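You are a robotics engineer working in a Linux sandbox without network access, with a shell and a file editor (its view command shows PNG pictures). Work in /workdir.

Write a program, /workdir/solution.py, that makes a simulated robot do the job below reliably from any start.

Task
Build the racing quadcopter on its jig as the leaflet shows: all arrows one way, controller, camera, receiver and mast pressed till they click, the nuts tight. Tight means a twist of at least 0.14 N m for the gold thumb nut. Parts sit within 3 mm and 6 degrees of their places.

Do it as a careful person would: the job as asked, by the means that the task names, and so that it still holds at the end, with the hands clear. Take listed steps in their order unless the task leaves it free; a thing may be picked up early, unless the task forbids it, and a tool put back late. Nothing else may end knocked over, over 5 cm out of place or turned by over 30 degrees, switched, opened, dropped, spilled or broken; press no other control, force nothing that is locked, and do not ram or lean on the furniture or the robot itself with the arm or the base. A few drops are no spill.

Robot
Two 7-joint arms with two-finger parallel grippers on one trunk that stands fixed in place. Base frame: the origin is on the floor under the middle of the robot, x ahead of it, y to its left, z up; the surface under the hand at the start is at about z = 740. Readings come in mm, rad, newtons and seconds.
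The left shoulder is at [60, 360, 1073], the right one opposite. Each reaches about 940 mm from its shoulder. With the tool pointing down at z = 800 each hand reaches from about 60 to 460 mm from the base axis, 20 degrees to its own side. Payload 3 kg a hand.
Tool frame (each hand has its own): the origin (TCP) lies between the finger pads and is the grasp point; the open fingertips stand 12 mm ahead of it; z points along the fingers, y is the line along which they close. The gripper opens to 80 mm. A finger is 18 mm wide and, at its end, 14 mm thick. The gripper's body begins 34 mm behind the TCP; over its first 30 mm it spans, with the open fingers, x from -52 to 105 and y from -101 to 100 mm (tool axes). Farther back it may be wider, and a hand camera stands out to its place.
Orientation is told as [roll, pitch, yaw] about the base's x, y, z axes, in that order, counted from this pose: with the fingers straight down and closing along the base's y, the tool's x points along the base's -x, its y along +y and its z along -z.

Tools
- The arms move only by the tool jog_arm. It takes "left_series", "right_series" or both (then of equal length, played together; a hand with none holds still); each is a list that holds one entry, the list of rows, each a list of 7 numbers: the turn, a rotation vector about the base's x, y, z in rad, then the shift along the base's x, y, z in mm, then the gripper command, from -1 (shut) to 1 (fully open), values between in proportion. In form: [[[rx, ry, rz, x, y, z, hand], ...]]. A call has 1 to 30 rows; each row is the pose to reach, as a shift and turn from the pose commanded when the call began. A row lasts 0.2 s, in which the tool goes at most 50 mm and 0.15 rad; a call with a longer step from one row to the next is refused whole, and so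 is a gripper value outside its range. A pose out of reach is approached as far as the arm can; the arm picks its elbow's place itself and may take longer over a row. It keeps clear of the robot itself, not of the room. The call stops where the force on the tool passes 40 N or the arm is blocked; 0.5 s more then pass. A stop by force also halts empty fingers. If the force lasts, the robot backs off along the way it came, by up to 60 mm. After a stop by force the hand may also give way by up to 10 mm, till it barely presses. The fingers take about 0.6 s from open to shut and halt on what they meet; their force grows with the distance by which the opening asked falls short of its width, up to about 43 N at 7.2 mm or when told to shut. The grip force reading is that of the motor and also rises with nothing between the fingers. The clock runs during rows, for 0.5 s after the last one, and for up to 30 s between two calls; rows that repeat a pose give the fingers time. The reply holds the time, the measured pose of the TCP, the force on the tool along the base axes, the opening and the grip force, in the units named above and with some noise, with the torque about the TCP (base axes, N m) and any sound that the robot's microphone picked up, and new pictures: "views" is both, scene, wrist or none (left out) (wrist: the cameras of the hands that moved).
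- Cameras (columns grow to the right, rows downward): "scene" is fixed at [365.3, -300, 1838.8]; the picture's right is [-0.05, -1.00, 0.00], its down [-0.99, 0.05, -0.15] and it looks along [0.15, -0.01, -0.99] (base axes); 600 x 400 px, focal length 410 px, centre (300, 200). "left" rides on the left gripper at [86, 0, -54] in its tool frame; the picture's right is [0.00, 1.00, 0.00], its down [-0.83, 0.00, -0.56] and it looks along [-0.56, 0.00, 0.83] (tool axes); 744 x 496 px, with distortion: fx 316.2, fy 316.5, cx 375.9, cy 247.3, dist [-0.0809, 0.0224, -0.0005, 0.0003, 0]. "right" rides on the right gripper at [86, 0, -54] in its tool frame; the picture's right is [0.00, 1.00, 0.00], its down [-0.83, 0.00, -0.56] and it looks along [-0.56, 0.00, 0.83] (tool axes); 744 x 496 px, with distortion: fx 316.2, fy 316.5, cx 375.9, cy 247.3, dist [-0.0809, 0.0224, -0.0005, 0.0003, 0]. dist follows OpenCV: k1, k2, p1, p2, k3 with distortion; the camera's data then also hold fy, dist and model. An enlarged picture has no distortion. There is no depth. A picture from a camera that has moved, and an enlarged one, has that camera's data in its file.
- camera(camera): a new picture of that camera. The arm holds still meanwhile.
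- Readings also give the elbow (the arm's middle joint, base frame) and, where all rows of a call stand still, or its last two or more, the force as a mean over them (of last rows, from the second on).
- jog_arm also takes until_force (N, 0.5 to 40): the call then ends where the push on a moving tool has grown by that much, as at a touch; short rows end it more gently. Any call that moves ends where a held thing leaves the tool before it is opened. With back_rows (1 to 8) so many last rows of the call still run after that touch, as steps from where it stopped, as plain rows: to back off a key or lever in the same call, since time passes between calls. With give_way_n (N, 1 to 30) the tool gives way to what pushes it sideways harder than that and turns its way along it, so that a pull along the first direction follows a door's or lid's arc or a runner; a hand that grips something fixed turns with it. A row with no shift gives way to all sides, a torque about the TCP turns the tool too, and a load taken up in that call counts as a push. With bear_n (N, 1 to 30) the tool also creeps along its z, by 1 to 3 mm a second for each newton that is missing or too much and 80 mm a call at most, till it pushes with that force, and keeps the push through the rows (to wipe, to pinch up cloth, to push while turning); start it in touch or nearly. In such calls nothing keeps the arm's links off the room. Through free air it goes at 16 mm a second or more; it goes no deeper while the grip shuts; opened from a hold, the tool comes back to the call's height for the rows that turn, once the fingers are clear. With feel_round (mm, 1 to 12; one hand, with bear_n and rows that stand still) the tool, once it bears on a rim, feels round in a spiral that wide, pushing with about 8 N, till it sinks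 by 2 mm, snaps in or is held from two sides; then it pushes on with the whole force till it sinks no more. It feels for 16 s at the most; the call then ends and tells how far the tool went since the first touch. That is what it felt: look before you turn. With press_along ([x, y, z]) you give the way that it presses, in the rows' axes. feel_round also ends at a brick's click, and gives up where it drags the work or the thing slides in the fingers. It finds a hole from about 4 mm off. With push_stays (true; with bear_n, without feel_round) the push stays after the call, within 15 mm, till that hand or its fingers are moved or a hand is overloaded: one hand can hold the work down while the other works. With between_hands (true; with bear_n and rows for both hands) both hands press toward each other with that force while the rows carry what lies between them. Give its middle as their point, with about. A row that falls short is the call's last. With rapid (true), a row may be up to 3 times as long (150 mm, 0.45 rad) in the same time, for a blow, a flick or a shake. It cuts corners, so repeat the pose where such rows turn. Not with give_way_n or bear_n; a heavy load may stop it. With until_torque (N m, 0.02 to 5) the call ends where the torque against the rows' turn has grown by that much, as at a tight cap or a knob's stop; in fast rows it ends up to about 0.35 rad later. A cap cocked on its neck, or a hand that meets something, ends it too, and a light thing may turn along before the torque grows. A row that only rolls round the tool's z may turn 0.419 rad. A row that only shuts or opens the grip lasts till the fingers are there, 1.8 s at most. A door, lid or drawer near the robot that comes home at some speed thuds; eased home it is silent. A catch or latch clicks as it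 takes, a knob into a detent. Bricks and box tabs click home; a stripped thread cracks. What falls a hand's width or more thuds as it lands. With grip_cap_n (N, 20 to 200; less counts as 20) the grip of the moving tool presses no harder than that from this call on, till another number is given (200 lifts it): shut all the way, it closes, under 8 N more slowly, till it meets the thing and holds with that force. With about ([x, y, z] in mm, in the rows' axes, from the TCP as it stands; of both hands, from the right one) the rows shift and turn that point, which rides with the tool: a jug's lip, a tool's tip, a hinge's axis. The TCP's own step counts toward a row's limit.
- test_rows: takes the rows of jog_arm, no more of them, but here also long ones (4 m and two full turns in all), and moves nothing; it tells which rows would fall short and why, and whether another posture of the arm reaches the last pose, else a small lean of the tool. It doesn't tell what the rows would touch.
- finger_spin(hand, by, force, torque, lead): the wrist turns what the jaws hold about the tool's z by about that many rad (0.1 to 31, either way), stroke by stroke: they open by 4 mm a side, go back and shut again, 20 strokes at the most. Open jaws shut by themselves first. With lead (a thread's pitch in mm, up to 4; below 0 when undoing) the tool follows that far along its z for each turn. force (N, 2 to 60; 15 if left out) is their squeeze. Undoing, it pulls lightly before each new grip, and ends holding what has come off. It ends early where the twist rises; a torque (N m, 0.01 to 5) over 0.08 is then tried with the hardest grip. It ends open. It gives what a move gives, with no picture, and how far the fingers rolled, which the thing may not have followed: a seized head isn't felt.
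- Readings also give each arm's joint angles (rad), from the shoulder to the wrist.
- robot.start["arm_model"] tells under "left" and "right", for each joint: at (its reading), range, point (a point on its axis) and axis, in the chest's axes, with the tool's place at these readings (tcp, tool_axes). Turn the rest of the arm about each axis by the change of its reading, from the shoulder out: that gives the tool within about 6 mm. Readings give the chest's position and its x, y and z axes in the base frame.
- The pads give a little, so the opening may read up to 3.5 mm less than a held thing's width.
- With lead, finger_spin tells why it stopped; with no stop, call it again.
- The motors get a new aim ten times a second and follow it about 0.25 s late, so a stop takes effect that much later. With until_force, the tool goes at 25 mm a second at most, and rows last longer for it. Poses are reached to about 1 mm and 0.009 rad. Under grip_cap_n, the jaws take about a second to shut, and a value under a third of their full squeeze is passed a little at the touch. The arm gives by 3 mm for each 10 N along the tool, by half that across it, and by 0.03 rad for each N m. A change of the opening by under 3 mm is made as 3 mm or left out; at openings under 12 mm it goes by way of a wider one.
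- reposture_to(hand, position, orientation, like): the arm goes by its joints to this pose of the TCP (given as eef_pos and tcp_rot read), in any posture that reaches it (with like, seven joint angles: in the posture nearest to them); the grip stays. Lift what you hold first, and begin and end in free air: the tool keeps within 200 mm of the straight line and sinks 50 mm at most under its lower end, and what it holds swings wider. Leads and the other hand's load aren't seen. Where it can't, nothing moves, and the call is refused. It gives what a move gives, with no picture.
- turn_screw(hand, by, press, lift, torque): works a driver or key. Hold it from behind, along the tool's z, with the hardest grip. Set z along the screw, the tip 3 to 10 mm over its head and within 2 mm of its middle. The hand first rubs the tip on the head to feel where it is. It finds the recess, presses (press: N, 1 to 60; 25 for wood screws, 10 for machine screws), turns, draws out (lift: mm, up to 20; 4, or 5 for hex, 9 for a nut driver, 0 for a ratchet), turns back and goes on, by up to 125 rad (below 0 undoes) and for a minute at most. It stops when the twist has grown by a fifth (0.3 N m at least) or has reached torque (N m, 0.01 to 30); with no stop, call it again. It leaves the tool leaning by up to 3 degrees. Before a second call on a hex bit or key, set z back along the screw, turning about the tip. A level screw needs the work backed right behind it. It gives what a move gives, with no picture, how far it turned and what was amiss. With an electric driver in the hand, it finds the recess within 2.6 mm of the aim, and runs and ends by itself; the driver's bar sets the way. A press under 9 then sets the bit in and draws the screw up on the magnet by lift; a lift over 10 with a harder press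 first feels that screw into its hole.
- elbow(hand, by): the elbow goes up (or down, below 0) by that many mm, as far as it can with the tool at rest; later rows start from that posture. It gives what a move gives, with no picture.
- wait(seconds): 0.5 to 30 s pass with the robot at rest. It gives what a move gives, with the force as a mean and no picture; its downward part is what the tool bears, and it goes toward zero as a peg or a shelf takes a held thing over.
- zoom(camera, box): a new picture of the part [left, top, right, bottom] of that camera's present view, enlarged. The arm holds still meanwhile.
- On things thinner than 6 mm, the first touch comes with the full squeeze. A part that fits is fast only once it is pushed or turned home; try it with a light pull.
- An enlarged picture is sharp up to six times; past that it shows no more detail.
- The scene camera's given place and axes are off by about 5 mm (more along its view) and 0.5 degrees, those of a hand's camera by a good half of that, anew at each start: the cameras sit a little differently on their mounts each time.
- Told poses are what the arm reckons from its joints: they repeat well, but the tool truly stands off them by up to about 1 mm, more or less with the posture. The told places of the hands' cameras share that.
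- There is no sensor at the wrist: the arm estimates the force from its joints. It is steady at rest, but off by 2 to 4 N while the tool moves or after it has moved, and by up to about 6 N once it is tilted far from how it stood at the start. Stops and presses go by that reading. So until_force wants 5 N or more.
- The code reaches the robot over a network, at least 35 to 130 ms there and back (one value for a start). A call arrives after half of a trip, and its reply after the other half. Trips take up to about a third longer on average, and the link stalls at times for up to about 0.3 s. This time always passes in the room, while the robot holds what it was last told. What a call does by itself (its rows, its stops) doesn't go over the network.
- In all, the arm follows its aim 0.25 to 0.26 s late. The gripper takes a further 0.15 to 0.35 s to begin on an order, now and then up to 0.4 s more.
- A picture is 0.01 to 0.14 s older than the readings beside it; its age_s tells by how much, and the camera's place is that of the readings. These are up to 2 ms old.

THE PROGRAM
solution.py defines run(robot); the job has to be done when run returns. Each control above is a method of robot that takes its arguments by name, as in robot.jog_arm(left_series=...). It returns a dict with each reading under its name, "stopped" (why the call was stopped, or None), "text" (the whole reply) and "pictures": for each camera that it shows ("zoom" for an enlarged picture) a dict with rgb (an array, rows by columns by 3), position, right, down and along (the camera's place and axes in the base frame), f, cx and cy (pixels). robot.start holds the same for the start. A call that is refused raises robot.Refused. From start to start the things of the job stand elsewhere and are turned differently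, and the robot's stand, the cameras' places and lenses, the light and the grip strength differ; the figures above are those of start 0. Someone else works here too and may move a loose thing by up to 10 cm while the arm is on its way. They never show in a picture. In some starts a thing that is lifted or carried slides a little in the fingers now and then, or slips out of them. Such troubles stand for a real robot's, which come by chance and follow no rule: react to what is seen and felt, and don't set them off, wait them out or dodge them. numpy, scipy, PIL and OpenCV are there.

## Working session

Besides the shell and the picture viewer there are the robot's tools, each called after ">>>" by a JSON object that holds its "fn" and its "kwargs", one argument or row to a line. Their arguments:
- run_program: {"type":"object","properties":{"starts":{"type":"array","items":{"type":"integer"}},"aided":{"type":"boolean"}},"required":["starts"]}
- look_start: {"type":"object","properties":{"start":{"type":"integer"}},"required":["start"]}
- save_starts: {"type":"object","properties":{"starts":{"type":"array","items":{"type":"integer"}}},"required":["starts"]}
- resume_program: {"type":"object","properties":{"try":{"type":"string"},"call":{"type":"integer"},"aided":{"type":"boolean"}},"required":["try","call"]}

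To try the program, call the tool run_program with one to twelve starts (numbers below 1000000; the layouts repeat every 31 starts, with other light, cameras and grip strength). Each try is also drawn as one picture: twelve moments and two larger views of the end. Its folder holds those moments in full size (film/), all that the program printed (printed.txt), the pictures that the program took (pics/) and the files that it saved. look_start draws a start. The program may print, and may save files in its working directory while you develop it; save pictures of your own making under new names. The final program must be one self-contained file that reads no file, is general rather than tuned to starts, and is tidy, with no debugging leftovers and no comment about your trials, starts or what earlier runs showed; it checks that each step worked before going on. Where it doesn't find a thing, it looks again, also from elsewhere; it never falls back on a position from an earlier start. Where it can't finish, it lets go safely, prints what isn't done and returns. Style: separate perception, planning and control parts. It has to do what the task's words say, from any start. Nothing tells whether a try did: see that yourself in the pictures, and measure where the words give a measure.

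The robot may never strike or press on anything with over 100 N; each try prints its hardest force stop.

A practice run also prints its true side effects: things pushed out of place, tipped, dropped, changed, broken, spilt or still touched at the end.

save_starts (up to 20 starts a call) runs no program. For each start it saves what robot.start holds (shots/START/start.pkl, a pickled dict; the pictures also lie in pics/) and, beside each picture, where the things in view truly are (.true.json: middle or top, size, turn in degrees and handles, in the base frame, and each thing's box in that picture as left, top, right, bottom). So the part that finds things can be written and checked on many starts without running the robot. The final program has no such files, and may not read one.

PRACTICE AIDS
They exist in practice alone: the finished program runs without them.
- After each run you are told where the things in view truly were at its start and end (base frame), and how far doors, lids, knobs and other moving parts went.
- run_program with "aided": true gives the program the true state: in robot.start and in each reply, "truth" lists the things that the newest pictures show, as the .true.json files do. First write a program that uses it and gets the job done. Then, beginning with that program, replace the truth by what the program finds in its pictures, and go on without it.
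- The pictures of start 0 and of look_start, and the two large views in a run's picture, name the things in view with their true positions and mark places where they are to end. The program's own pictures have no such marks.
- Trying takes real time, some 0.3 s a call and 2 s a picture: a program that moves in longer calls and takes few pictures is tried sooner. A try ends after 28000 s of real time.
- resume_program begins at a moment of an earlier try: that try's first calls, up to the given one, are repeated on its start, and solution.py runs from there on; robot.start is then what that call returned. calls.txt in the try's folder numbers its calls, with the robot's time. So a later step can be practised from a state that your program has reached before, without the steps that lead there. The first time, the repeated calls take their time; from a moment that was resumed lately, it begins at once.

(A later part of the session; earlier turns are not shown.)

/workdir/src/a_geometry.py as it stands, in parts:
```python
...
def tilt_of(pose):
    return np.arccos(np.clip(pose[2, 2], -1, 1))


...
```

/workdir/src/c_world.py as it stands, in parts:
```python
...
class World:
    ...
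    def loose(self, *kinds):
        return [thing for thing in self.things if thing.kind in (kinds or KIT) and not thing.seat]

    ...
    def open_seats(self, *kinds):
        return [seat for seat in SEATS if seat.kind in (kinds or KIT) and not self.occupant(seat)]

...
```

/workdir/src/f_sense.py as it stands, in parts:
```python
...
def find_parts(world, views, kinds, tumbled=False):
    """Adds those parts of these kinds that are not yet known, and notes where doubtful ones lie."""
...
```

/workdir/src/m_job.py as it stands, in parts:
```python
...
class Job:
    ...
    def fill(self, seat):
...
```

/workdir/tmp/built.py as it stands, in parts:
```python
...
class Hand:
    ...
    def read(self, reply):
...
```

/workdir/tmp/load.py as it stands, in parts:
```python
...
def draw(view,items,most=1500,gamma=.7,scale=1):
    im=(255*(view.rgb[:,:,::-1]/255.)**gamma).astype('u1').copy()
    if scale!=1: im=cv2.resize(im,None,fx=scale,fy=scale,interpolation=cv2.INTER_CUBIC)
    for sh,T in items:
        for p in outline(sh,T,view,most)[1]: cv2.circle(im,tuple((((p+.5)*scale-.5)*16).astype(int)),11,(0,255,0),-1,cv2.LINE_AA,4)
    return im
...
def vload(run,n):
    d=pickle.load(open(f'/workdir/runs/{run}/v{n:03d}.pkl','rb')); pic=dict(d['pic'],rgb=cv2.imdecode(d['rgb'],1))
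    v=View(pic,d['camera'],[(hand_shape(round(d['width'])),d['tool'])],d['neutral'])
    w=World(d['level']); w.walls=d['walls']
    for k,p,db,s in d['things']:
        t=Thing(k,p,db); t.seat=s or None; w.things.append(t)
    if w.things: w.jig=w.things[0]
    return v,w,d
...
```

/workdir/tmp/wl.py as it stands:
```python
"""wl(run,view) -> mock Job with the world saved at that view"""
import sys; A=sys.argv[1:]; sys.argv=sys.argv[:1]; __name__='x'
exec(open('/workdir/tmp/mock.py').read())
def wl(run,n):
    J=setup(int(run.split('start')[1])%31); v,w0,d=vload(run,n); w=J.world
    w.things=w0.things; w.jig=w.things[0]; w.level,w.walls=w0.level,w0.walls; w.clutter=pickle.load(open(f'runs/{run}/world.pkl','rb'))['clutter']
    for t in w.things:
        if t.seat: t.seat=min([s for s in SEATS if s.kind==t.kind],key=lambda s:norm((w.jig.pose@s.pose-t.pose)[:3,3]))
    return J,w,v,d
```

```bash
cd /workdir && cat src/f_sense.py src/k_hand.py
```

```text
# =====================================================================================
# Perception, part 3: keeping the world up to date from pictures
# =====================================================================================

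SURE = 0.53  # the score from which a thing counts as seen
FIRST_LOOK, SECOND_LOOK = 2.0, 1.5  # how far off (mm) a part may be after the survey, and after a search for it
WALL_GAP = 19.0  # between the table and the walls
FINGERS = Shape([(None, solid) for solid in finger_solids(FULLY_OPEN)])
SEARCH_ORDER = ("bottom plate", "top plate", "deck plate", "orange arm", "white arm", "mast", "power board",
                "controller", "receiver", "camera", "standoff", "nut")


def mount_from_fingers(view, tool):
    """A picture of the open fingers in the tool's frame, its camera set to where it truly sits."""
    view = view.within(tool)
    view.hiders, view.mask = [], None
    steps = grid((7, 0.5), (7, 0.5), (9, 1.5), 0, 0, 0)
    steps[:, :3] = steps[:, :3] @ view.camera[:3, :3].T
    rough = best_step(FINGERS, np.eye(4), [view], steps, 0.3)[0]
    fit = refine(FINGERS, rough, [view], [2, 2, 2, 0.001, 0.001, 0.001], (1, 0.6, 0.4))
    view.camera = inverse(fit.pose) @ view.camera
    return view


def calibrate(mounts, finger_views, shots, jig):
    """Refines the cameras' mounts and the jig's pose together. A shot is (number of its mount, tool pose, view)."""
    def mount(k, numbers):
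        return mounts[k] @ motion(numbers[6 * k + 6:6 * k + 12])

    sights = [(FINGERS, view, lambda numbers, k=k: inverse(mount(k, numbers))) for k, view in enumerate(finger_views)]
    sights += [(SHAPES["jig"], view, lambda numbers, k=k, tool=tool: inverse(tool @ mount(k, numbers)) @ moved(jig, numbers))
               for k, tool, view in shots]
    spreads = np.r_[3, 3, 1, 0.001, 0.001, 0.02, np.tile([1, 1, 1, 0.006, 0.006, 0.006], len(mounts))]
    numbers = align(sights, spreads, (4, 2.5, 1.5, 1, 0.6, 0.4), 400)[0]
    return [mount(k, numbers) for k in range(len(mounts))], moved(jig, numbers)


def hidden_by(views, things):
    return [view.behind([thing.body for thing in things]) for view in views]


def find_furniture(world, views):
    """Adds the leaflets and the walls behind the table's edges."""
    world.things += [Thing("leaflet", entry.pose, 2 + 30 * (entry.score < 0.55)) for entry in find_leaflets(views, world.jig.pose)]
    views = hidden_by(views, world.things[1:])
    for heading in (-np.pi / 2, 0):
        out, distance, score = find_table_edge(views, world.jig.pose, heading)
        if score > 0.3:
            world.walls.append((out, distance + WALL_GAP))


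def find_holders(world, views):
    """Adds the rack and the peg strip, which stand beside the jig."""
    views = hidden_by(views, [thing for thing in world.things if thing is not world.jig])
    for kind in ("rack", "peg strip"):
        fixtures = [thing for thing in world.things if thing.kind in ("jig", "rack")]
        entry = find_wooden(kind, views, world.level, world.jig.middle - [0, 110, 0], fixtures)
        log("found", kind, entry.pose[:2, 3].round(), round(yaw_of(entry.pose) / DEG), round(entry.score, 2))  #dev
        if entry.score > 0.25:
            world.things.append(Thing(kind, entry.pose, 2.0))


def find_parts(world, views, kinds, tumbled=False):
    """Adds those parts of these kinds that are not yet known, and notes where doubtful ones lie."""
    views = hidden_by(views, [thing for thing in world.things if thing.kind == "leaflet" or "plate" in thing.kind and not thing.seat])
    for kind in kinds:
        for _ in range(2):
            own = hidden_by(views, [thing for thing in world.mistakable(kind) if "plate" not in kind and alike(thing.kind, kind)])
            count, known = world.missing(kind), [thing for thing in world.things if thing.kind not in KIT] + world.mistakable(kind)
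            entries = distinct(find(world, patterns(kind)[:USUAL_RESTS.get(kind, 1)], own, False), known) if count else []
            if tumbled and sum(entry.score > 0.72 for entry in entries) < count:
                entries = distinct(sum((find(world, [pattern], own, True) for pattern in patterns(kind)), entries), known)
            for entry in entries[:count]:
                log("found", kind, apply(entry.pose, SHAPES[kind].middle).round(), round(entry.score, 2), round(tilt_of(entry.pose) / DEG))  #dev
                if entry.score > SURE:
                    sunk = lowest(SHAPES[kind], entry.pose) < world.level - 1.5
                    pose = laid_flat(kind, entry.pose, world.level, entry.pose[:3, 3] + 1e4 * UP) if sunk else entry.pose
                    world.things.append(Thing(kind, pose, SECOND_LOOK if tumbled else FIRST_LOOK))
                    views = hidden_by(views, world.things[-1:]) if "plate" in kind else views
                elif entry.score > 0.3:
                    world.hints.append(entry)


def find_everything(world, views):
    find_furniture(world, views)
    find_parts(world, views, SEARCH_ORDER[:3])
    find_holders(world, views)
    find_parts(world, views, SEARCH_ORDER[3:])
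    find_clutter(world, views)


def find_clutter(world, views):
    pitch, first = 5.0, np.array([30, -180])
    places = (np.stack(np.mgrid[:200, :340], -1) + first) * pitch
    views = hidden_by(views, [thing for thing in world.things if thing.kind == "leaflet"])
    heights = clutter_heights(views, world.things, places.reshape(-1, 2), world.level).reshape(places.shape[:2])
    heights = cv2.morphologyEx(np.nan_to_num(heights, nan=5).astype(np.float32), cv2.MORPH_OPEN, np.ones((2, 2), np.uint8))
    world.clutter = first - 1, np.pad(cv2.dilate(heights, np.ones((3, 3), np.uint8)), 1), pitch


def laid_flat(kind, pose, level, eye):
    """The nearest pose in which the thing rests on that level, moved along the line of sight."""
    shape, rest = SHAPES[kind], rests(kind)[rest_of(kind, pose)]
    up = rest[2, :3]
    if kind in ROUND and abs(up[2]) < 0.9:
        up = np.r_[unit(pose[2, :2]) * norm(up[:2]), up[2]]
    axis, middle = np.cross(pose[:3, :3] @ up, UP), apply(pose, shape.middle)
    pose = shift(*middle) @ turn(*unit(axis) * np.arcsin(min(norm(axis), 1))) @ shift(*-middle) @ pose
    ray = middle - eye
    return shift(*ray * (level - lowest(shape, pose)) / ray[2]) @ pose


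def resting_fit(world, thing, pose, view):
    """The fit of a loose part from about this pose, flat on what lies under it if that suits the picture."""
    kind, shape = thing.kind, thing.shape
    spins = 0 if kind in ROUND and pose[2, 2] > 0.9 else (0.11, max(0.02, 1.2 / shape.radius))
    rough = best_step(shape, pose, [view], grid((6, 1.2), (6, 1.2), 0, 0, 0, spins), 0.7)[0]
    fits = [refine(shape, start, [view], [3, 3, 2.5, 0.1, 0.1, 0.1], reaches, 300)
            for start, reaches in ((rough, (1.5, 1, 0.6, 0.4, 0.3)), (pose, (5, 3, 2, 1.2, 0.7, 0.4, 0.3)))]
    best = max(fits, key=lambda fit: fit.score)
    under = world.heights(apply(best.pose, part_points(kind))[:, :2], 0, [
        other for other in world.others(thing) if other.low[2] < lowest(shape, best.pose) + 1
        and other.kind != "leaflet" and (other.kind not in KIT or thing.lies_on(other))])
    flats = [refine(shape, laid_flat(kind, best.pose, level, view.eye), [view], [2, 2, 0.15, 0.001, 0.001, 0.1],
                    (1.5, 0.8, 0.4, 0.3), 300) for level in {world.level, *np.percentile(under, (30, 80), method="nearest")}]
    flat_fit = max(flats, key=lambda fit: fit.score)
    log("  close", kind, round(best.score, 2), round(flat_fit.score, 2), round(tilt_of(best.pose) / DEG, 1))  #dev
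    return max(flat_fit, best._replace(score=0.88 * best.score), key=lambda fit: fit.score)


def squared_rests(kind, pose, level):
    """A box-like part in all its rests on that level, with its sides in the places that they have in this pose."""
    x, y, _ = min(pose[:3, :3].T, key=lambda axis: abs(axis[2]))
    middle, body = apply(pose, SHAPES[kind].solids[0].middle), SHAPES[kind].solids[0].middle
    return [flat(*middle[:2], level, np.arctan2(y, x) + k * np.pi / 2) @ shift(*-apply(rest, body)[:2]) @ rest
            for rest in rests(kind) for k in range(4)]


def close_fit(world, thing, view):
    """A loose part's pose in a close picture, and its score."""
    def fit_from(start):
        pose, score, _ = resting_fit(world, thing, start, view)
        pattern = patterns(thing.kind)[rest_of(thing.kind, pose)]
        if thing.kind not in BOXES:
            pose = right_way_round(pattern, pose, [view], [1, 1, 0.3, 0.01, 0.01, 0.05], (1, 0.6, 0.3))
        return Found(thing.kind, pose, score * min(1.0, pattern.scores(pose[None], [view])[0] / 0.5) ** 0.5)

    fits = [fit_from(thing.pose @ flip) for flip in [np.eye(4)] + FLIPS.get(thing.kind, [])]
    best = max(fits, key=lambda fit: fit.score)
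    if thing.kind in BOXES and 0.35 < best.score < 0.85:
        fits += map(fit_from, squared_rests(thing.kind, best.pose, max(world.level, thing.low[2])))
    return max(fits, key=lambda fit: fit.score)[1:]


def held_fit(view, tool, load):
    """The load with its pose in the fingers as the picture shows it, and a score. It may have slid."""
    shape, view = load.thing.shape, view.within(tool)
    thin = 0.03 if "plate" in load.thing.kind else 0.006
    best = refine(shape, load.hold, [view], [1.0, 0.3, 0.25, thin, 0.012, 0.008], (1.5, 0.8, 0.4, 0.25, 0.2))
    slides = grid((12, 1), 0, (8, 1), 0, (0.36, max(0.03, 1 / shape.radius)), 0)
    roughs = [best_step(shape, load.hold, [view], slides, 0.5)]
    if load.pinch.axis is None and load.thing.kind not in ROUND:  # it may also have spun about the pin that is held
        pin_at, slides = shift(*load.pinch.point), grid((3, 1.5), (1.5, 1.5), (4.5, 1.5), 0, (0.15, 0.03), 0)
        roughs += [best_step(shape, load.hold @ pin_at @ turn(z=spin) @ inverse(pin_at), [view], slides, 0.5)
                   for spin in np.arange(-36, 37, 2) * DEG]
    rough = max(roughs, key=lambda entry: entry[1])[0]
    slid = refine(shape, rough, [view], [2, 0.5, 2, 0.03, 0.06, 0.02], (1.5, 1, 0.6, 0.4, 0.25, 0.2))
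    log("  held", load.thing.kind, round(best.score, 2), step_between(load.hold, best.pose) * [1, 1, 1, 57, 57, 57], round(slid.score, 2), step_between(load.hold, slid.pose) * [1, 1, 1, 57, 57, 57])  #dev
    best = slid if slid.score > best.score + 0.07 else best
    return load._replace(hold=best.pose), best.score


@functools.lru_cache(maxsize=2)
def build_shape(filled):
    """The jig with parts on the seats of these numbers, as one shape. The motor arms' ends have too much play to go by."""
    members = [(SHAPES["jig"], np.eye(4))] + [(SHAPES[SEATS[k].kind], SEATS[k].pose) for k in filled]
    return Shape([(None, apply(pose, solid.corners)) for shape, pose in members for solid in shape.solids],
                 [(None, apply(pose, mark)) for shape, pose in members for _, mark in shape.marks],
                 trusted=lambda points: (points[:, 2] < 20.7) | (np.abs(points[:, 1]) < 30))


def build_fit(world, view):
    """The jig's pose as this picture shows the jig and what is built on it."""
    shape = build_shape(tuple(k for k, seat in enumerate(SEATS) if world.occupant(seat)))
    rough = best_step(shape, world.jig.pose, [view], grid((2.5, 0.5), (2.5, 0.5), 0, 0, 0, 0), 0.25, 2500)[0]
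    fit = refine(shape, rough, [view], [1, 1, 0.25, 0.001, 0.001, 0.005], (0.8, 0.5, 0.3, 0.25), 2500)
    log("  build", round(fit.score, 2), step_between(world.jig.pose, fit.pose) * [1, 1, 1, 57, 57, 57])  #dev
    return fit


def is_seated(world, seat, view):
    """Whether the picture shows a part on this seat, the right way round."""
    shape = SHAPES[seat.kind]
    home = build_fit(world, view.behind([(shape, world.jig.pose @ seat.pose)])).pose @ seat.pose
    bounds, reaches = [1.5, 1.5, 0.7, 0.02, 0.02, 0.04], (1.2, 0.7, 0.4, 0.3)
    fit = refine(shape, home, [view], bounds, (2,) + reaches)
    off = step_between(home, right_way_round(patterns(seat.kind)[0], fit.pose, [view], bounds, reaches))
    log("  seated?", seat.kind, round(fit.score, 2), off * [1, 1, 1, 57, 57, 57])  #dev
    arrow_seen = shape.marks[0][0] is None or (arrow_match(shape, fit.pose, [view]) or 0) > 0.5
    return arrow_seen and fit.score > 0.45 and norm(off[:3]) < 2.5 and norm(off[3:5 if seat.kind in ROUND else 6]) < 5 * DEG


def missed_in(views, thing, world):
    """Whether the pictures show the place of a part well, and show that it is not there."""
    tall = [other for other in world.others(thing, world.jig) if other.high[2] > thing.high[2] and other.shape.radius > 50]
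    views = best_views(thing.shape, thing.pose, hidden_by(views, tall), 3)
    points = apply(thing.pose, thing.shape.points)
    if not views or max(view.sees(points).mean() for view in views) < 0.8:
        return False
    poses = stepped(thing.shape, thing.pose, grid((3, 1.5), (3, 1.5), 0, 0, 0, 0))
    return patterns(thing.kind)[rest_of(thing.kind, thing.pose)].scores(poses, views).max() < 0.55
# =====================================================================================
# Control, part 1: an arm with its gripper and camera
# =====================================================================================

GRIP_CAP = 60.0  # above the full squeeze; it only makes the fingers shut more gently


def camera_pose(picture):
    pose = shift(*picture["position"])
    axes = np.array([picture["right"], picture["down"], picture["along"]]).T
    pose[:3, :3] = Rotation.from_matrix(axes).as_matrix()
    return pose


class Dropped(Exception):
    """The part has left the fingers."""


class Hand:
    """Moves count from the measured pose, so that each one also makes up for what the one before fell short."""

    def __init__(self, robot, side):
        self.robot, self.side, self.arm = robot, side, Arm(robot.start, side)
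        self.opening, self.load, self.least_width, self.sounds = FULLY_OPEN, None, 0.0, ""
        self.read(robot.start)
        picture = robot.start["pictures"][side]
        self.mount = inverse(self.pose) @ camera_pose(picture)
        self.lens, self.neutral = View(picture, np.eye(4)), table_colour([picture["rgb"]])

    def read(self, reply):
        def reading(name):
            return np.array(reply[f"{self.side}_{name}"], float)

        self.pose = np.eye(4)
        self.pose[:3, :3] = Rotation.from_euler("xyz", reading("tcp_rot")).as_matrix() @ TOOL_DOWN[:3, :3]
        self.pose[:3, 3] = reading("eef_pos")
        self.joints, self.width, self.force = reading("joint angles"), float(reading("width")), reading("force")
        self.stopped, self.sounds = reply["stopped"], self.sounds + str(reply.get("heard") or "")
        log.reply(self, reply)  #dev
        if self.load and self.width < self.least_width:
            raise Dropped

    def use(self, tool, **arguments):
        self.read(getattr(self.robot, tool)(hand=self.side, **arguments))

    def jog(self, steps, **options):
        """One call with these steps (a shift, then a turn) from the present aim. Returns why it stopped, or None."""
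        grip = float(np.clip(2 * self.opening / FULLY_OPEN - 1, -1, 1))
        rows = [[float(number) for number in (*step[3:], *step[:3], grip)] for step in steps]
        log.call(self, rows, options)  #dev
        self.read(self.robot.jog_arm(**{f"{self.side}_series": [rows]}, **options))
        return self.stopped

    def follow(self, poses, **options):
        """Goes through the poses. Returns why it did not get to the last one, or None."""
        poses = list(poses)
        while poses:
            poses = subdivided(self.pose, poses[0]) + poses[1:]
            steps = [step_between(self.pose, pose) for pose in poses[:30]]
            steps = list(itertools.takewhile(lambda step: norm(step[3:]) < 2.9, steps))
            if self.jog(steps, **options):
                return self.stopped
            miss, poses = step_between(self.pose, poses[len(steps) - 1]), poses[len(steps):]
            if norm(miss[:3]) > 15 or norm(miss[3:]) > 0.12:
                return "the arm fell short"
        return None

    def swing(self, pose, joints):
        """Goes by the joints to a pose and posture. Returns why it stopped, or None.

        With a load it goes in stages, as the arm would choose another posture to keep that from tilting on a long way.
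        """
        stages = 1 + int(np.abs(joints - self.joints).max() / 1.0) * bool(self.load)
        way = np.linspace(self.joints, joints, stages + 1)[1:]
        return next(filter(None, map(self.reposture, [*self.arm.forward(way)[0][:-1], pose], way)), None)

    def reposture(self, pose, joints):
        orientation = Rotation.from_matrix((pose @ TOOL_DOWN)[:3, :3]).as_euler("xyz")
        try:
            log.call(self, [np.r_[pose[:3, 3], joints]], "swing")  #dev
            self.use("reposture_to", position=pose[:3, 3].tolist(), orientation=orientation.tolist(), like=joints.tolist())
        except self.robot.Refused:
            log.say("refused", self.side, self.pose[:3, 3].round(), pose[:3, 3].round())  #dev
            way = np.linspace(self.joints, joints, 3 + int(np.abs(joints - self.joints).max() / 0.06))
            return self.follow([*self.arm.forward(way[1:-1])[0], pose])
        return self.stopped or ("the arm fell short" if norm((pose - self.pose)[:3, 3]) > 15 else None)

    def go(self, pose, **options):
        return self.follow(leg(self.pose, pose), **options)

    def creep(self, pose, stride, **options):
        """Goes straight to the pose in rows of about that length."""
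        step = step_between(self.pose, pose)
        count = int(np.clip(np.ceil(max(norm(step[:3]) / stride, norm(step[3:]) / 0.05)), 1, 30))
        return self.jog([step * (k + 1) / count for k in range(count)], **options)

    def hold_still(self, rows=1):
        self.jog(np.zeros((rows, 6)))

    def touch(self, pose, stride, force, near):
        """Creeps toward the pose till the hand meets something, and returns whether it did.

        The force reading wanders, so a stop that is not near the height expected counts only if it comes twice.
        """
        for _ in range(4):
            height = self.pose[2, 3]
            if not self.creep(pose, stride, until_force=force):
                return False
            if self.pose[2, 3] < near or self.pose[2, 3] > height - 0.4:
                break
        return True

    def grip(self, opening):
        """Moves the fingers; a stop by force halts them, so the order is then given again."""
        self.opening = opening
        for _ in range(3):
            if not self.jog(np.zeros((1, 6)), grip_cap_n=GRIP_CAP):
                break

    def look(self, around=None):
        """A picture; enlarged to show these points, if any are given."""
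        camera = self.pose @ self.mount
        if around is None:
            picture = self.robot.camera(camera=self.side)["pictures"][self.side]
        else:
            pixels = np.clip(self.lens.pixels(apply(inverse(camera), around)), 0, self.lens.size)
            share = np.clip((np.ptp(pixels, axis=0) / self.lens.size).max(), 1 / 6, 0.999)
            half = share * self.lens.size / 2
            middle = np.clip((pixels.min(0) + pixels.max(0)) / 2, half, self.lens.size - half)
            edges = np.r_[middle - half, middle + half].tolist()
            picture = self.robot.zoom(camera=self.side, box=edges)["pictures"]["zoom"]
        view = View(picture, camera, [(hand_shape(round(self.width)), self.pose)], self.neutral)
        log.view(self, view, picture)  #dev
        return view
```

```bash
cd /workdir && cat src/l_rig.py src/c_world.py; cat tmp/load.py
```

```text
# =====================================================================================
# Control, part 2: moving the arms about, and looking for things
# =====================================================================================

STATIONS = {  # for each round of looking: the camera's place from the jig, how steeply it looks down, and its turn
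    "right": [[(-220, -230, 80, 0), (30, -240, 65, 0), (10, 0, 65, 0), (-220, 30, 80, 0)],
              [(-280, -120, 88, 0), (-100, -240, 75, -35), (90, -230, 58, -20), (-90, 60, 75, 20)]],
    "left": [[(-220, 390, 80, 0), (-110, 220, 68, 0), (10, 400, 65, 0)],
             [(-270, 280, 88, 0), (-100, 430, 75, -25), (70, 330, 58, 0)]]}


class Unfinished(Exception):
    """The job cannot go on."""


class Rig:
    """The two arms. One works while the other one is parked, and an empty hand travels open."""

    def __init__(self, robot, world):
        self.hands = {side: Hand(robot, side) for side in PARKS}
        left, right = (hand.arm for hand in self.hands.values())
        self.planners = {"left": Planner(world, left, right), "right": Planner(world, right, left)}
        self.working, self.knocks = self.hands["left"], 0

    def lift_clear(self, hand, least=0.0):
        planner = self.planners[hand.side]
        heights = [planner.hover(hand.pose, width, hand.load, least)[2, 3] - hand.pose[2, 3]
                   for width in ([hand.width] if hand.load else [hand.width, (hand.width + FULLY_OPEN) / 2, FULLY_OPEN])]
        if max(heights) > 0.5:
            hand.go(raised(hand.pose, max(heights)))

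    def travel(self, hand, *poses):
        """Takes the hand to the first pose, in free air, in a stance that suits the others. Returns whether it got there."""
        if self.working not in (None, hand):
            self.park()
        self.working = hand
        self.lift_clear(hand)
        if not hand.load and hand.opening < FULLY_OPEN:
            hand.grip(FULLY_OPEN)
        stops = self.planners[hand.side].route(hand.pose, hand.joints, poses, hand.width, hand.load)
        stopped = stops and any(hand.swing(*stop) for stop in stops)
        if stopped or not stops:  #dev
            log.say("travel", hand.side, stopped and hand.stopped or stopped or "no route", hand.pose[:3, 3].round(), poses[0][:3, 3].round())  #dev
        if stopped:
            self.knocks += "force" in (hand.stopped or "")
            hand.hold_still(3)
            hand.go(raised(hand.pose, 15))
            if self.knocks > 3:
                raise Unfinished("something that cannot be made out is in the hand's way")
        return bool(stops) and not stopped

    def park(self):
        hand = self.working
        for _ in range(3):
            if self.working is None or self.travel(hand, PARKS[hand.side]):
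                self.working = None
                return
            hand.go(raised(hand.pose, 40))
        raise Unfinished(f"the {hand.side} arm finds no way back")


class Scout:
    """Takes pictures, and keeps the world up to date with them."""

    def __init__(self, rig, world):
        self.rig, self.world = rig, world

    def look_from(self, hand, place, elevation, yaw=0.0, leeway=180):
        """A picture from that place of the camera, or from so much nearer; None if the hand cannot get there."""
        planner, back = self.rig.planners[hand.side], unit((hand.arm.shoulder - place) * [1, 1, 0])
        pose = turn(z=yaw) @ turn(y=elevation + np.arcsin((TOOL_DOWN @ hand.mount)[2, 2])) @ TOOL_DOWN
        for distance in range(0, leeway + 1, 20):
            pose[:3, 3] = place + distance * back - pose[:3, :3] @ hand.mount[:3, 3]
            if hand.arm.stretch(pose) < EASY_STRETCH and planner.reaches(pose):
                if planner.headroom([pose], FULLY_OPEN, None)[0] < 0 and self.rig.travel(hand, pose):
                    hand.hold_still()
                    return hand.look()
        return None

    def look_at(self, place, count=2):
        """Up to so many pictures of a place on the table, from different sides."""
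        views, bearings = [], []
        tall = [thing for thing in self.world.things
                if thing.high[2] > place[2] + 35 and norm((thing.middle - place)[:2]) > thing.shape.radius / 2]
        for hand in sorted(self.rig.hands.values(),
                           key=lambda hand: norm((place - hand.arm.shoulder)[:2]) - 150 * (hand is self.rig.working)):
            ahead = np.arctan2(*(place - hand.arm.shoulder)[1::-1])
            for elevation, aside in itertools.product((68, 56, 44), (-20, 20, 0, -50, 50)):
                bearing = ahead + aside * DEG
                eye = place - apply(turn(z=bearing) @ turn(y=elevation * DEG), (250, 0, 0))
                hidden = any(thing.shape.hides(apply(inverse(thing.pose), [place + 15 * UP]), apply(inverse(thing.pose), eye), 8)[0]
                             for thing in tall)
                if len(views) < count and not hidden and all(abs(bearing - other) > 0.3 for other in bearings):
                    view = self.look_from(hand, eye, elevation * DEG, bearing, 0)
                    views, bearings = (views + [view], bearings + [bearing]) if view else (views, bearings)
            if views:
                break
        return views

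    def tour(self, hand, number):
        """Pictures of the hand's side of the table, each with the tool's pose."""
        shots = []
        for x, y, elevation, yaw in STATIONS[hand.side][number]:
            view = self.look_from(hand, self.world.jig.middle + [x, y, 330], elevation * DEG, yaw * DEG)
            shots += [(hand.pose, view)] if view else []
        return shots

    def find_jig(self):
        world, hand, views = self.world, self.rig.hands["right"], []
        ahead = hand.arm.shoulder * [1, 1, 0] + [440, 140, world.level + 340]
        world.jig = Thing("jig", shift(*ahead[:2] + [150, 0], world.level), 1.0)
        for y in (0, 170, -130):
            views += filter(None, [self.look_from(hand, ahead + [0, y, 0], 65 * DEG)])
            entry = find_wooden("jig", views, world.level, world.jig.middle)
            log("jig", entry.pose[:3, 3], entry.score)  #dev
            if entry.score > 0.55:
                world.jig.put(entry.pose, 1.0)
                return world.things.append(world.jig)
        raise Unfinished("the jig is not to be seen")

    def survey(self):
        """Finds the jig, sets the cameras right by it and by the fingers, and then finds everything else."""
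        world, hands, shots, finger_views = self.world, list(self.rig.hands.values()), [], []
        self.find_jig()
        for number, hand in enumerate(hands):
            own = self.tour(hand, 0)
            finger_views.append(mount_from_fingers(hand.look(apply(hand.pose, FINGERS.corners * 1.1)), hand.pose))
            hand.mount, hand.neutral = finger_views[-1].camera, table_colour([view.rgb for _, view in own])
            shots += [(number, tool, view) for tool, view in own]
        views = [view for _, _, view in shots]

        def remount():
            for number, tool, view in shots:
                view.camera, view.neutral, view.mask = tool @ hands[number].mount, hands[number].neutral, None

        remount()
        pose = find_wooden("jig", views, world.level, world.jig.middle).pose
        (hands[0].mount, hands[1].mount), pose = calibrate([hand.mount for hand in hands], finger_views, shots, pose)
        world.jig.put(flat(*pose[:3, 3], yaw_of(pose)), 0.3)
        world.level = pose[2, 3]
        remount()
        find_everything(world, views)
        log("missing", KIT - Counter(thing.kind for thing in world.things), [(t.kind, t.middle.round()) for t in world.things if t.kind not in KIT], world.walls)  #dev
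        for kind in self.missing_kinds():
            self.follow_hints(kind, 1)
        if self.missing_kinds():
            self.look_around(1)
        log.dump(world)  #dev

    def missing_kinds(self):
        return [kind for kind in SEARCH_ORDER if self.world.missing(kind)]

    def look_around(self, number):
        hands = sorted(self.rig.hands.values(), key=lambda hand: hand is not self.rig.working)
        self.take_stock([view for hand in hands for _, view in self.tour(hand, number)])

    def follow_hints(self, kind, wanted):
        """Takes a closer look at doubtful finds of a kind, as long as so many of it are missing."""
        for _ in range(3):
            hint = max((hint for hint in self.world.hints if hint.kind == kind), key=lambda hint: hint.score, default=None)
            if hint and self.world.missing(kind) >= wanted:
                self.take_stock(self.look_at(apply(hint.pose, SHAPES[kind].middle)))
                self.world.hints = [other for other in self.world.hints if norm(other.pose[:3, 3] - hint.pose[:3, 3]) > 40]

    def search(self, kind, near=None):
        """Looks for a part until one more of its kind is known: round the place given, at doubtful finds, all over."""
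        missing = self.world.missing(kind)
        if near is not None:
            top = self.world.heights(near[None, :2], ROOMY, [thing for thing in self.world.fixed() if thing.kind != "leaflet"])
            self.take_stock(self.look_at(np.r_[near[:2], min(top[0], self.world.level + 70)], 3))
        for number in (1, 0):
            self.follow_hints(kind, missing)
            if self.world.missing(kind) >= missing:
                self.look_around(number)
        self.follow_hints(kind, missing)

    def take_stock(self, views):
        """Forgets the parts that are no longer where they were, and looks for all that are missing."""
        gone = [thing for thing in self.world.loose() if missed_in(views, thing, self.world)]
        self.world.things = self.world.others(*gone)
        log("stock", "gone", [thing.kind for thing in gone], "missing", self.missing_kinds())  #dev
        find_parts(self.world, views, self.missing_kinds(), tumbled=True)

    def find_again(self, thing, near):
        log("find again", thing.kind, near.round())  #dev
        self.world.things = self.world.others(thing)
        self.search(thing.kind, near)

    def review(self, thing):
        """Finds a part afresh from several sides; what was known of it stands if that neither shows nor rules it out."""
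        world, missing, views = self.world, self.world.missing(thing.kind), self.look_at(thing.middle, 3)
        ruled_out = missed_in(views, thing, world)
        world.things.remove(thing)
        find_parts(world, views, [thing.kind], tumbled=True)
        log("review", thing.kind, ruled_out, world.missing(thing.kind) > missing)  #dev
        if world.missing(thing.kind) > missing and not ruled_out:
            world.things.append(Thing(thing.kind, thing.pose, SECOND_LOOK))

    def inspect(self, hand, thing):
        """Measures a part, and those beside it, from close by. Returns whether it is still there."""
        hand.hold_still()
        view = hand.look(np.vstack([thing.middle + box(-38, 38, -38, 38, 0, 0), apply(thing.pose, thing.shape.corners * 1.15)]))
        pose, score = close_fit(self.world, thing, view)
        log("inspect", thing.kind, round(score, 2), step_between(thing.pose, pose) * [1, 1, 1, 57, 57, 57])  #dev
        if score < SURE:
            return False
        thing.put(pose, 0.4)
        for other in self.world.loose():
            if other is not thing and other.kind == thing.kind and overlap(thing.kind, pose, other.kind, other.pose):
                self.world.things.remove(other)
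            elif other.doubt > 1 and norm(other.middle - thing.middle) < 60 + other.shape.radius:
                if view.sees(apply(other.pose, other.shape.points)).mean() > 0.7:
                    other_pose, score = close_fit(self.world, other, view)
                    if score > SURE + 0.1:
                        other.put(other_pose, 0.8)
        return True

    def measure_load(self, hand, view=None):
        """Measures how the part lies in the fingers, and returns whether that is much as it was thought to be.

        A part that cannot be made out counts as held askew.
        """
        load = hand.load
        if load.pinch.skew:
            return True
        view = view or hand.look(apply(hand.pose @ load.hold, load.thing.shape.corners * 1.3))
        measured, score = held_fit(view, hand.pose, load)
        hand.load = measured if score > 0.4 else load._replace(pinch=load.pinch._replace(skew=True))
        points = part_points(load.thing.kind)
        return norm(apply(hand.load.hold, points) - apply(load.hold, points)).max() < 3 + load.thing.shape.radius / 25

    def finds_seated(self, hand, seat):
        """Whether a part shows on its seat, from where the hand is or else from farther off."""
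        home = self.world.jig.pose @ seat.pose
        hand.hold_still()
        view = hand.look(apply(home, np.vstack([SHAPES[seat.kind].corners * 1.15, box(-35, 35, -35, 35, 0, 0)])))
        return is_seated(self.world, seat, view) or any(
            is_seated(self.world, seat, view) for view in self.look_at(apply(home, SHAPES[seat.kind].middle)))
# =====================================================================================
# The world: what stands where, and how high the hand has to be to clear it
# =====================================================================================

TIGHT, WIDE, ROOMY = 1.2, 4.0, 12.0  # sideways margins: for the fingers, for the rest of the hand, and on the way
Load = namedtuple("Load", "thing hold pinch")  # a part in the hand, its pose in the tool's frame, and where it is held


def looked_up(first, heights, places, pitch=1.0):
    """The heights of a grid with an empty border, at these places."""
    rows, columns = (np.clip(places[..., k] / pitch - first[k] + 0.5, 0, heights.shape[k] - 1).astype(np.intp)
                     for k in (0, 1))
    return heights[rows, columns]


class Thing:
    """Something on the table; doubt is how far off (mm) its pose may be."""

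    def __init__(self, kind, pose, doubt):
        self.kind, self.shape, self.seat = kind, SHAPES[kind], None
        self.put(pose, doubt)

    def put(self, pose, doubt):
        self.pose, self.doubt, self.reliefs = pose, doubt, {}
        self.middle, corners = apply(pose, self.shape.middle), apply(pose, self.shape.corners)
        self.low, self.high = corners.min(0), corners.max(0)
        self.bounds = np.array([self.low - [doubt + 1, doubt + 1, 1e3], self.high + [doubt + 1, doubt + 1, 30]])

    @property
    def body(self):
        return self.shape, self.pose

    def heights(self, places, margin):
        """How high the thing reaches within that margin of each place; 0 where it is farther off."""
        if not self.reliefs:
            first, top, _, _ = self.shape.relief(self.pose)
            self.reliefs[0] = first, np.maximum(top, 0)
        grow = round(margin + self.doubt) if margin else 0
        if grow not in self.reliefs:
            first, top = self.reliefs[0]
            disc = cv2.getStructuringElement(cv2.MORPH_ELLIPSE, (2 * grow + 1,) * 2)
            self.reliefs[grow] = first - grow, cv2.dilate(np.pad(top, grow), disc)
        return looked_up(*self.reliefs[grow], places)

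    def reaches_over(self, other):
        return other.heights(apply(self.pose, part_points(self.kind)), 0).astype(bool).mean() > 0.05

    def lies_on(self, other):
        if (self.low[:2] > other.high[:2]).any() or (self.high[:2] < other.low[:2]).any():
            return False
        first, _, owner, foot = self.shape.relief(self.pose)
        below = other.heights(np.argwhere(owner >= 0) + first, 0)
        gaps = (foot[owner >= 0] - below)[below > 0]
        return len(gaps) > 8 and np.median(gaps) > -2.5


class World:
    def __init__(self, level):
        self.level, self.things, self.walls, self.jig = level, [], [], None
        self.hints, self.misses, self.random = [], [], np.random.default_rng(0)
        self.clutter = np.zeros(2), np.zeros((1, 1), np.float32), 1.0

    def loose(self, *kinds):
        return [thing for thing in self.things if thing.kind in (kinds or KIT) and not thing.seat]

    def fixed(self):
        return [thing for thing in self.things if thing.kind not in KIT or thing.seat]

    def others(self, *left_out):
        return [thing for thing in self.things if thing not in left_out]

    def missing(self, kind):
        return KIT[kind] - sum(thing.kind == kind for thing in self.things)

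    def mistakable(self, kind):
        """The parts that may pass for one of this kind: the loose ones, and the seated ones of its colour."""
        return [thing for thing in self.things if thing.kind in KIT and (not thing.seat or alike(thing.kind, kind))]

    def misses_at(self, thing, pinch):
        """How often a pinch of this sort has failed on a part where it lies now."""
        return sum((kind, other.axis, other.width) == (thing.kind, pinch.axis, pinch.width) and norm(place - thing.middle) < 25
                   for kind, other, place in self.misses)

    def in_work_area(self, place):
        x, y, _ = place - self.jig.middle
        return place[0] > 245 and x < 420 and abs(y) < 560 and all(place @ out < distance for out, distance in self.walls)

    def occupant(self, seat):
        return next((thing for thing in self.things if thing.seat is seat), None)

    def open_seats(self, *kinds):
        return [seat for seat in SEATS if seat.kind in (kinds or KIT) and not self.occupant(seat)]

    def finished_build(self):
        return [Thing(seat.kind, self.jig.pose @ seat.pose, 0.0) for seat in SEATS]

    def to_come(self, seat):
        """The parts that will be built in between now and this seat's turn."""
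        earlier = itertools.takewhile(lambda pair: pair[0] is not seat, zip(SEATS, self.finished_build))
        return [thing for other, thing in earlier if not self.occupant(other)]

    def heights(self, places, margin, things):
        """How high the table, the walls or these things reach within that margin of each place."""
        heights = np.full(places.shape[:-1], self.level, np.float32)
        low, high = places.min(-2), places.max(-2)
        bounds = np.array([thing.bounds for thing in things]).reshape(-1, 2, 3)[..., :places.shape[-1]]
        nears = ((bounds[:, 0] - margin < high[..., None, :]) & (bounds[:, 1] + margin > low[..., None, :])).all(-1).T
        for thing, near in itertools.compress(zip(things, nears), nears.any(tuple(range(1, nears.ndim)))):
            heights[near] = np.maximum(heights[near], thing.heights(places[..., :2][near], margin))
        for (x, y, _), distance in self.walls:
            if np.maximum(low[..., :2] * (x, y), high[..., :2] * (x, y)).sum(-1).max() > distance - margin:
                heights[x * places[..., 0] + y * places[..., 1] > distance - margin] = 1e4
        return heights

    def rise(self, points, margin, things):
        """How far each set of points has to go up to be over all that is within the margin; far below zero, a bound."""
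        return np.maximum((self.heights(points, margin, things) - points[..., 2]).max(-1), -30)

    def clutter_at(self, places):
        """How high something that is no known thing may reach at each place."""
        first, heights, pitch = self.clutter
        return self.level + looked_up(first, heights, places, pitch)


def skin_of(solids, spacing):
    """Points over the outside of these solids."""
    points = np.vstack([solid.skin(spacing) for solid in solids])
    return points[np.min([solid.gaps(points) for solid in solids], axis=0) > -1]


@functools.cache
def part_points(kind):
    return skin_of(SHAPES[kind].solids, 3.5)


PAD = box(-9, 9, 0, 14.3, -5.3, 12)
FINGER_POINTS = skin_of([Solid(corners) for corners in (PAD, finger_solids(0)[2], palm_solids(0)[0])], 2.6)
PALM_POINTS = skin_of([Solid(corners) for corners in palm_solids(0)[2:]], 8.0)
PALM_POINTS = PALM_POINTS[(PALM_POINTS[:, 2] > -99) | (norm(PALM_POINTS[:, :2]) > 45)]


def finger_points(width):
    one = FINGER_POINTS + [0, width / 2, 0]
    return np.vstack([one, one * [-1, -1, 1]])


def finger_rise(world, poses, width, things, margin=TIGHT):
    return world.rise(placed(poses, finger_points(width)), margin, things) + 0.3


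def palm_rise(world, poses, things, margin=WIDE):
    return world.rise(placed(poses, PALM_POINTS), margin, things) + 2.5


def hand_rise(world, poses, width, things, margin=TIGHT):
    return np.maximum(finger_rise(world, poses, width, things, margin), palm_rise(world, poses, things))
import sys,pickle,glob,json,time,os
sys.path[:0]=['/workdir/tmp','/workdir']
log=lambda *a:None
for f_ in sorted(glob.glob('/workdir/src/[a-y]_*.py')): exec(compile(open(f_).read(),f_,'exec'))
from mont import montage
np.set_printoptions(suppress=True,precision=2,linewidth=170)
def campose(p):
    T=np.eye(4); R=np.array([p['right'],p['down'],p['along']]).T; u,_,v=np.linalg.svd(R); T[:3,:3]=u@v; T[:3,3]=p['position']; return T
def draw(view,items,most=1500,gamma=.7,scale=1):
    im=(255*(view.rgb[:,:,::-1]/255.)**gamma).astype('u1').copy()
    if scale!=1: im=cv2.resize(im,None,fx=scale,fy=scale,interpolation=cv2.INTER_CUBIC)
    for sh,T in items:
        for p in outline(sh,T,view,most)[1]: cv2.circle(im,tuple((((p+.5)*scale-.5)*16).astype(int)),11,(0,255,0),-1,cv2.LINE_AA,4)
    return im
NAMES={'bottom plate':'bottom plate','orange motor arm':'orange arm','white motor arm':'white arm','grey deck plate':'deck plate','blue power board':'power board','purple standoff':'standoff','top plate':'top plate','red flight controller':'controller','yellow nose camera':'camera','green tail receiver':'receiver','white compass mast':'mast','gold thumb nut':'nut'}
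def truepose(t):
    k=NAMES[t['name']]; return k,shift(*t['centre'])@turn(0,0,t['yaw']*DEG)@(turn(np.pi/2,0,0) if k=='camera' and t['tilt']>80 else np.eye(4))@shift(*-SHAPES[k].middle)
def vload(run,n):
    d=pickle.load(open(f'/workdir/runs/{run}/v{n:03d}.pkl','rb')); pic=dict(d['pic'],rgb=cv2.imdecode(d['rgb'],1))
    v=View(pic,d['camera'],[(hand_shape(round(d['width'])),d['tool'])],d['neutral'])
    w=World(d['level']); w.walls=d['walls']
    for k,p,db,s in d['things']:
        t=Thing(k,p,db); t.seat=s or None; w.things.append(t)
    if w.things: w.jig=w.things[0]
    return v,w,d
def vshow(run,ns,out='tmp/o.png',cols=3,over=True):
    ims=[]
    for n in ns:
        v,w,d=vload(run,n); it=[(t.shape,d['tool']@d['load'][1] if d['load'] and False else t.pose) for t in w.things]
        if d['load']: it.append((SHAPES[d['load'][0]],d['tool']@d['load'][1]))
        im=draw(v,it if over else [],400); im=cv2.resize(im,(620,414),interpolation=cv2.INTER_AREA); cv2.putText(im,str(n),(5,20),0,.7,(0,255,255),2); ims.append(im)
    while len(ims)%cols and len(ims)>cols: ims.append(ims[0]*0)
    cv2.imwrite('/workdir/'+out,np.vstack([np.hstack(ims[i:i+cols]) for i in range(0,len(ims),cols)]))
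```

```bash
cd /workdir && export OMP_NUM_THREADS=1 && cat > tmp/d11.py <<'E'
exec(open('/workdir/tmp/wl.py').read())
V=True
J,w,v,d=wl('030_start166',94)
views=[vload('030_start166',n)[0] for n in (92,93,94)]
find_parts(w,views,['orange arm'],True)
print([(t.kind,t.middle.round(),round(tilt_of(t.pose)/DEG)) for t in w.loose(*HOES)])
try: J.fill(w.open_seats()[0]); J.fill(w.open_seats()[0]); print('ok')
except Unfinished as e: print(e)
E
timeout 300 python3 tmp/d11.py 2>&1 | grep -v swivel | head -50 | cut -c1-250
```

```text
[('white arm', array([ 566., -478.,  757.]), 0), ('orange arm', array([ 542., -441.,  763.]), 21), ('white arm', array([ 384., -533.,  757.]), 0)]
tidy controller [ 897. -592.  745.]
blocked controller [ 897. -592.  745.] ['controller']
take orange arm right relay [96  0 17] 2.0 [ 589.77 -458.04  769.47] 0 -6 462
set down orange arm [ 427.27 -413.73  739.91] -6 -6
tidy controller [ 897. -592.  745.]
blocked controller [ 897. -592.  745.] ['controller']
take orange arm right direct [46.  0.  2.] 0.35 [ 470.24 -430.15  753.21] 0 -21 347
tidy controller [ 897. -592.  745.]
blocked controller [ 897. -592.  745.] ['controller']
search orange arm
```

```bash
cd /workdir && export OMP_NUM_THREADS=1 && grep -n -E "dropped|found|view|review|stock|not there|inspect" runs/030_start166/log.txt | tail -32 | cut -c1-160; for n in 85 86 87 88 89 90 91 92 93 94; do python3 - <<E
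import pickle
d=pickle.load(open('runs/030_start166/v0$n.pkl','rb'))
print($n,[(k,p[:3,3].round().tolist(),round(p[2,2],2)) for k,p,_,_ in d['things'] if k=='orange arm'])
E
done
```

```text
277: 531.0 found orange arm [ 645. -247.  777.] 0.47 18
278:   view 77
279:   view 78
280: 543.2 stock gone [] missing ['orange arm']
281: 543.2 found orange arm [ 653. -254.  757.] 0.49 0
282: 543.2 found orange arm [ 640. -246.  778.] 0.48 0
283:   view 79
284:   view 80
285:   view 81
286:   view 82
287:   view 83
288:   view 84
289:   view 85
290: 574.5 stock gone ['white arm'] missing ['orange arm', 'white arm']
291: 574.5 found orange arm [ 640. -246.  787.] 0.48 12
292: 574.5 found orange arm [ 642. -243.  784.] 0.48 18
293: 574.5 found white arm [ 384. -533.  757.] 0.79 0
294:   view 86
295:   view 87
296: 594.5 stock gone [] missing ['orange arm']
297: 594.5 found orange arm [ 647. -246.  760.] 0.48 0
298: 594.5 found orange arm [ 647. -244.  757.] 0.49 0
299:   view 88
300:   view 89
301:   view 90
302:   view 91
303:   view 92
304:   view 93
305:   view 94
306: 621.5 stock gone [] missing ['orange arm']
307: 621.5 found orange arm [ 641. -241.  781.] 0.47 17
308: 621.5 found orange arm [ 654. -293.  759.] 0.57 139
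85 [('orange arm', [498.0, -430.0, 748.0], np.float64(0.94))]
86 [('orange arm', [498.0, -430.0, 748.0], np.float64(0.94))]
87 [('orange arm', [498.0, -430.0, 748.0], np.float64(0.94))]
88 [('orange arm', [498.0, -430.0, 748.0], np.float64(0.94))]
89 [('orange arm', [498.0, -430.0, 748.0], np.float64(0.94))]
90 [('orange arm', [498.0, -430.0, 748.0], np.float64(0.94))]
91 [('orange arm', [498.0, -430.0, 748.0], np.float64(0.94))]
92 [('orange arm', [498.0, -430.0, 748.0], np.float64(0.94))]
93 [('orange arm', [498.0, -430.0, 748.0], np.float64(0.94))]
94 [('orange arm', [498.0, -430.0, 748.0], np.float64(0.94))]
```

```bash
cd /workdir && export OMP_NUM_THREADS=1 && cat > tmp/d11.py <<'E'
exec(open('/workdir/tmp/wl.py').read())
V=True
J,w,v,d=wl('030_start166',94)
views=[vload('030_start166',n)[0] for n in range(88,95)]
for seed in range(4):
    w.random=np.random.default_rng(seed)
    find_parts(w,views,['orange arm'],True)
print([(t.kind,t.middle.round(),round(tilt_of(t.pose)/DEG)) for t in w.loose(*HOES)])
ims=[draw(v,[t.body for t in w.loose('orange arm')]) for v in views[:4]]
cv2.imwrite('tmp/o.png',np.vstack([np.hstack(ims[:2]),np.hstack(ims[2:])]))
try: J.fill(w.open_seats()[0]); J.fill(w.open_seats()[0]); print('ok')
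except Unfinished as e: print(e)
E
timeout 300 python3 tmp/d11.py 2>&1 | grep -v swivel | head -50 | cut -c1-250
```

```text
[('white arm', array([ 566., -478.,  757.]), 0), ('orange arm', array([ 542., -441.,  763.]), 21), ('white arm', array([ 384., -533.,  757.]), 0), ('orange arm', array([ 654., -293.,  759.]), 138)]
tidy controller [ 897. -592.  745.]
blocked controller [ 897. -592.  745.] ['controller']
blocked orange arm [ 654. -293.  759.] ['orange arm']
take orange arm right relay [96  0 17] 2.0 [ 589.77 -458.04  769.47] 0 -6 462
set down orange arm [ 427.27 -413.73  739.91] -6 -6
tidy controller [ 897. -592.  745.]
blocked controller [ 897. -592.  745.] ['controller']
blocked orange arm [ 654. -293.  759.] ['orange arm']
take orange arm right direct [46.  0.  2.] 0.35 [ 470.24 -430.15  753.21] 0 -21 347
   ! slid too far orange arm
set down orange arm [ 437.52 -397.91  739.91] 0 -45
tidy controller [ 897. -592.  745.]
blocked controller [ 897. -592.  745.] ['controller']
blocked orange arm [ 654. -293.  759.] ['orange arm']
take orange arm right direct [46.  0.  2.] 0.35 [ 470.07 -430.42  753.21] 0 -45 347
   ! slid too far orange arm
set down orange arm [ 437.52 -397.91  739.91] 0 -45
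tidy controller [ 897. -592.  745.]
blocked controller [ 897. -592.  745.] ['controller']
blocked orange arm [ 654. -293.  759.] ['orange arm']
take orange arm right direct [46.  0.  2.] 0.35 [ 470.07 -430.42  753.21] 0 -45 347
   ! slid too far orange arm
set down orange arm [ 437.52 -397.91  739.91] 0 -45
tidy controller [ 897. -592.  745.]
blocked controller [ 897. -592.  745.] ['controller']
take orange arm right direct [46.  0.  2.] 0.35 [ 470.07 -430.42  753.21] 0 -45 347
   ! slid too far orange arm
set down orange arm [ 437.52 -397.91  739.91] 0 -45
tidy controller [ 897. -592.  745.]
blocked controller [ 897. -592.  745.] ['controller']
blocked orange arm [ 654. -293.  759.] ['orange arm']
take orange arm right direct [46.  0.  2.] 0.35 [ 470.07 -430.42  753.21] 0 -45 347
   ! slid too far orange arm
set down orange arm [ 437.52 -397.91  739.91] 0 -45
tidy controller [ 897. -592.  745.]
blocked controller [ 897. -592.  745.] ['controller']
take orange arm right direct [46.  0.  2.] 0.35 [ 470.07 -430.42  753.21] 0 -45 347
   ! slid too far orange arm
set down orange arm [ 437.52 -397.91  739.91] 0 -45
tidy controller [ 897. -592.  745.]
blocked controller [ 897. -592.  745.] ['controller']
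blocked orange arm [ 654. -293.  759.] ['orange arm']
take orange arm right direct [46.  0.  2.] 0.35 [ 470.07 -430.42  753.21] 0 -45 347
   ! slid too far orange arm
set down orange arm [ 437.52 -397.91  739.91] 0 -45
tidy controller [ 897. -592.  745.]
blocked controller [ 897. -592.  745.] ['controller']
take orange arm right direct [46.  0.  2.] 0.35 [ 470.07 -430.42  753.21] 0 -45 347
   ! slid too far orange arm
```

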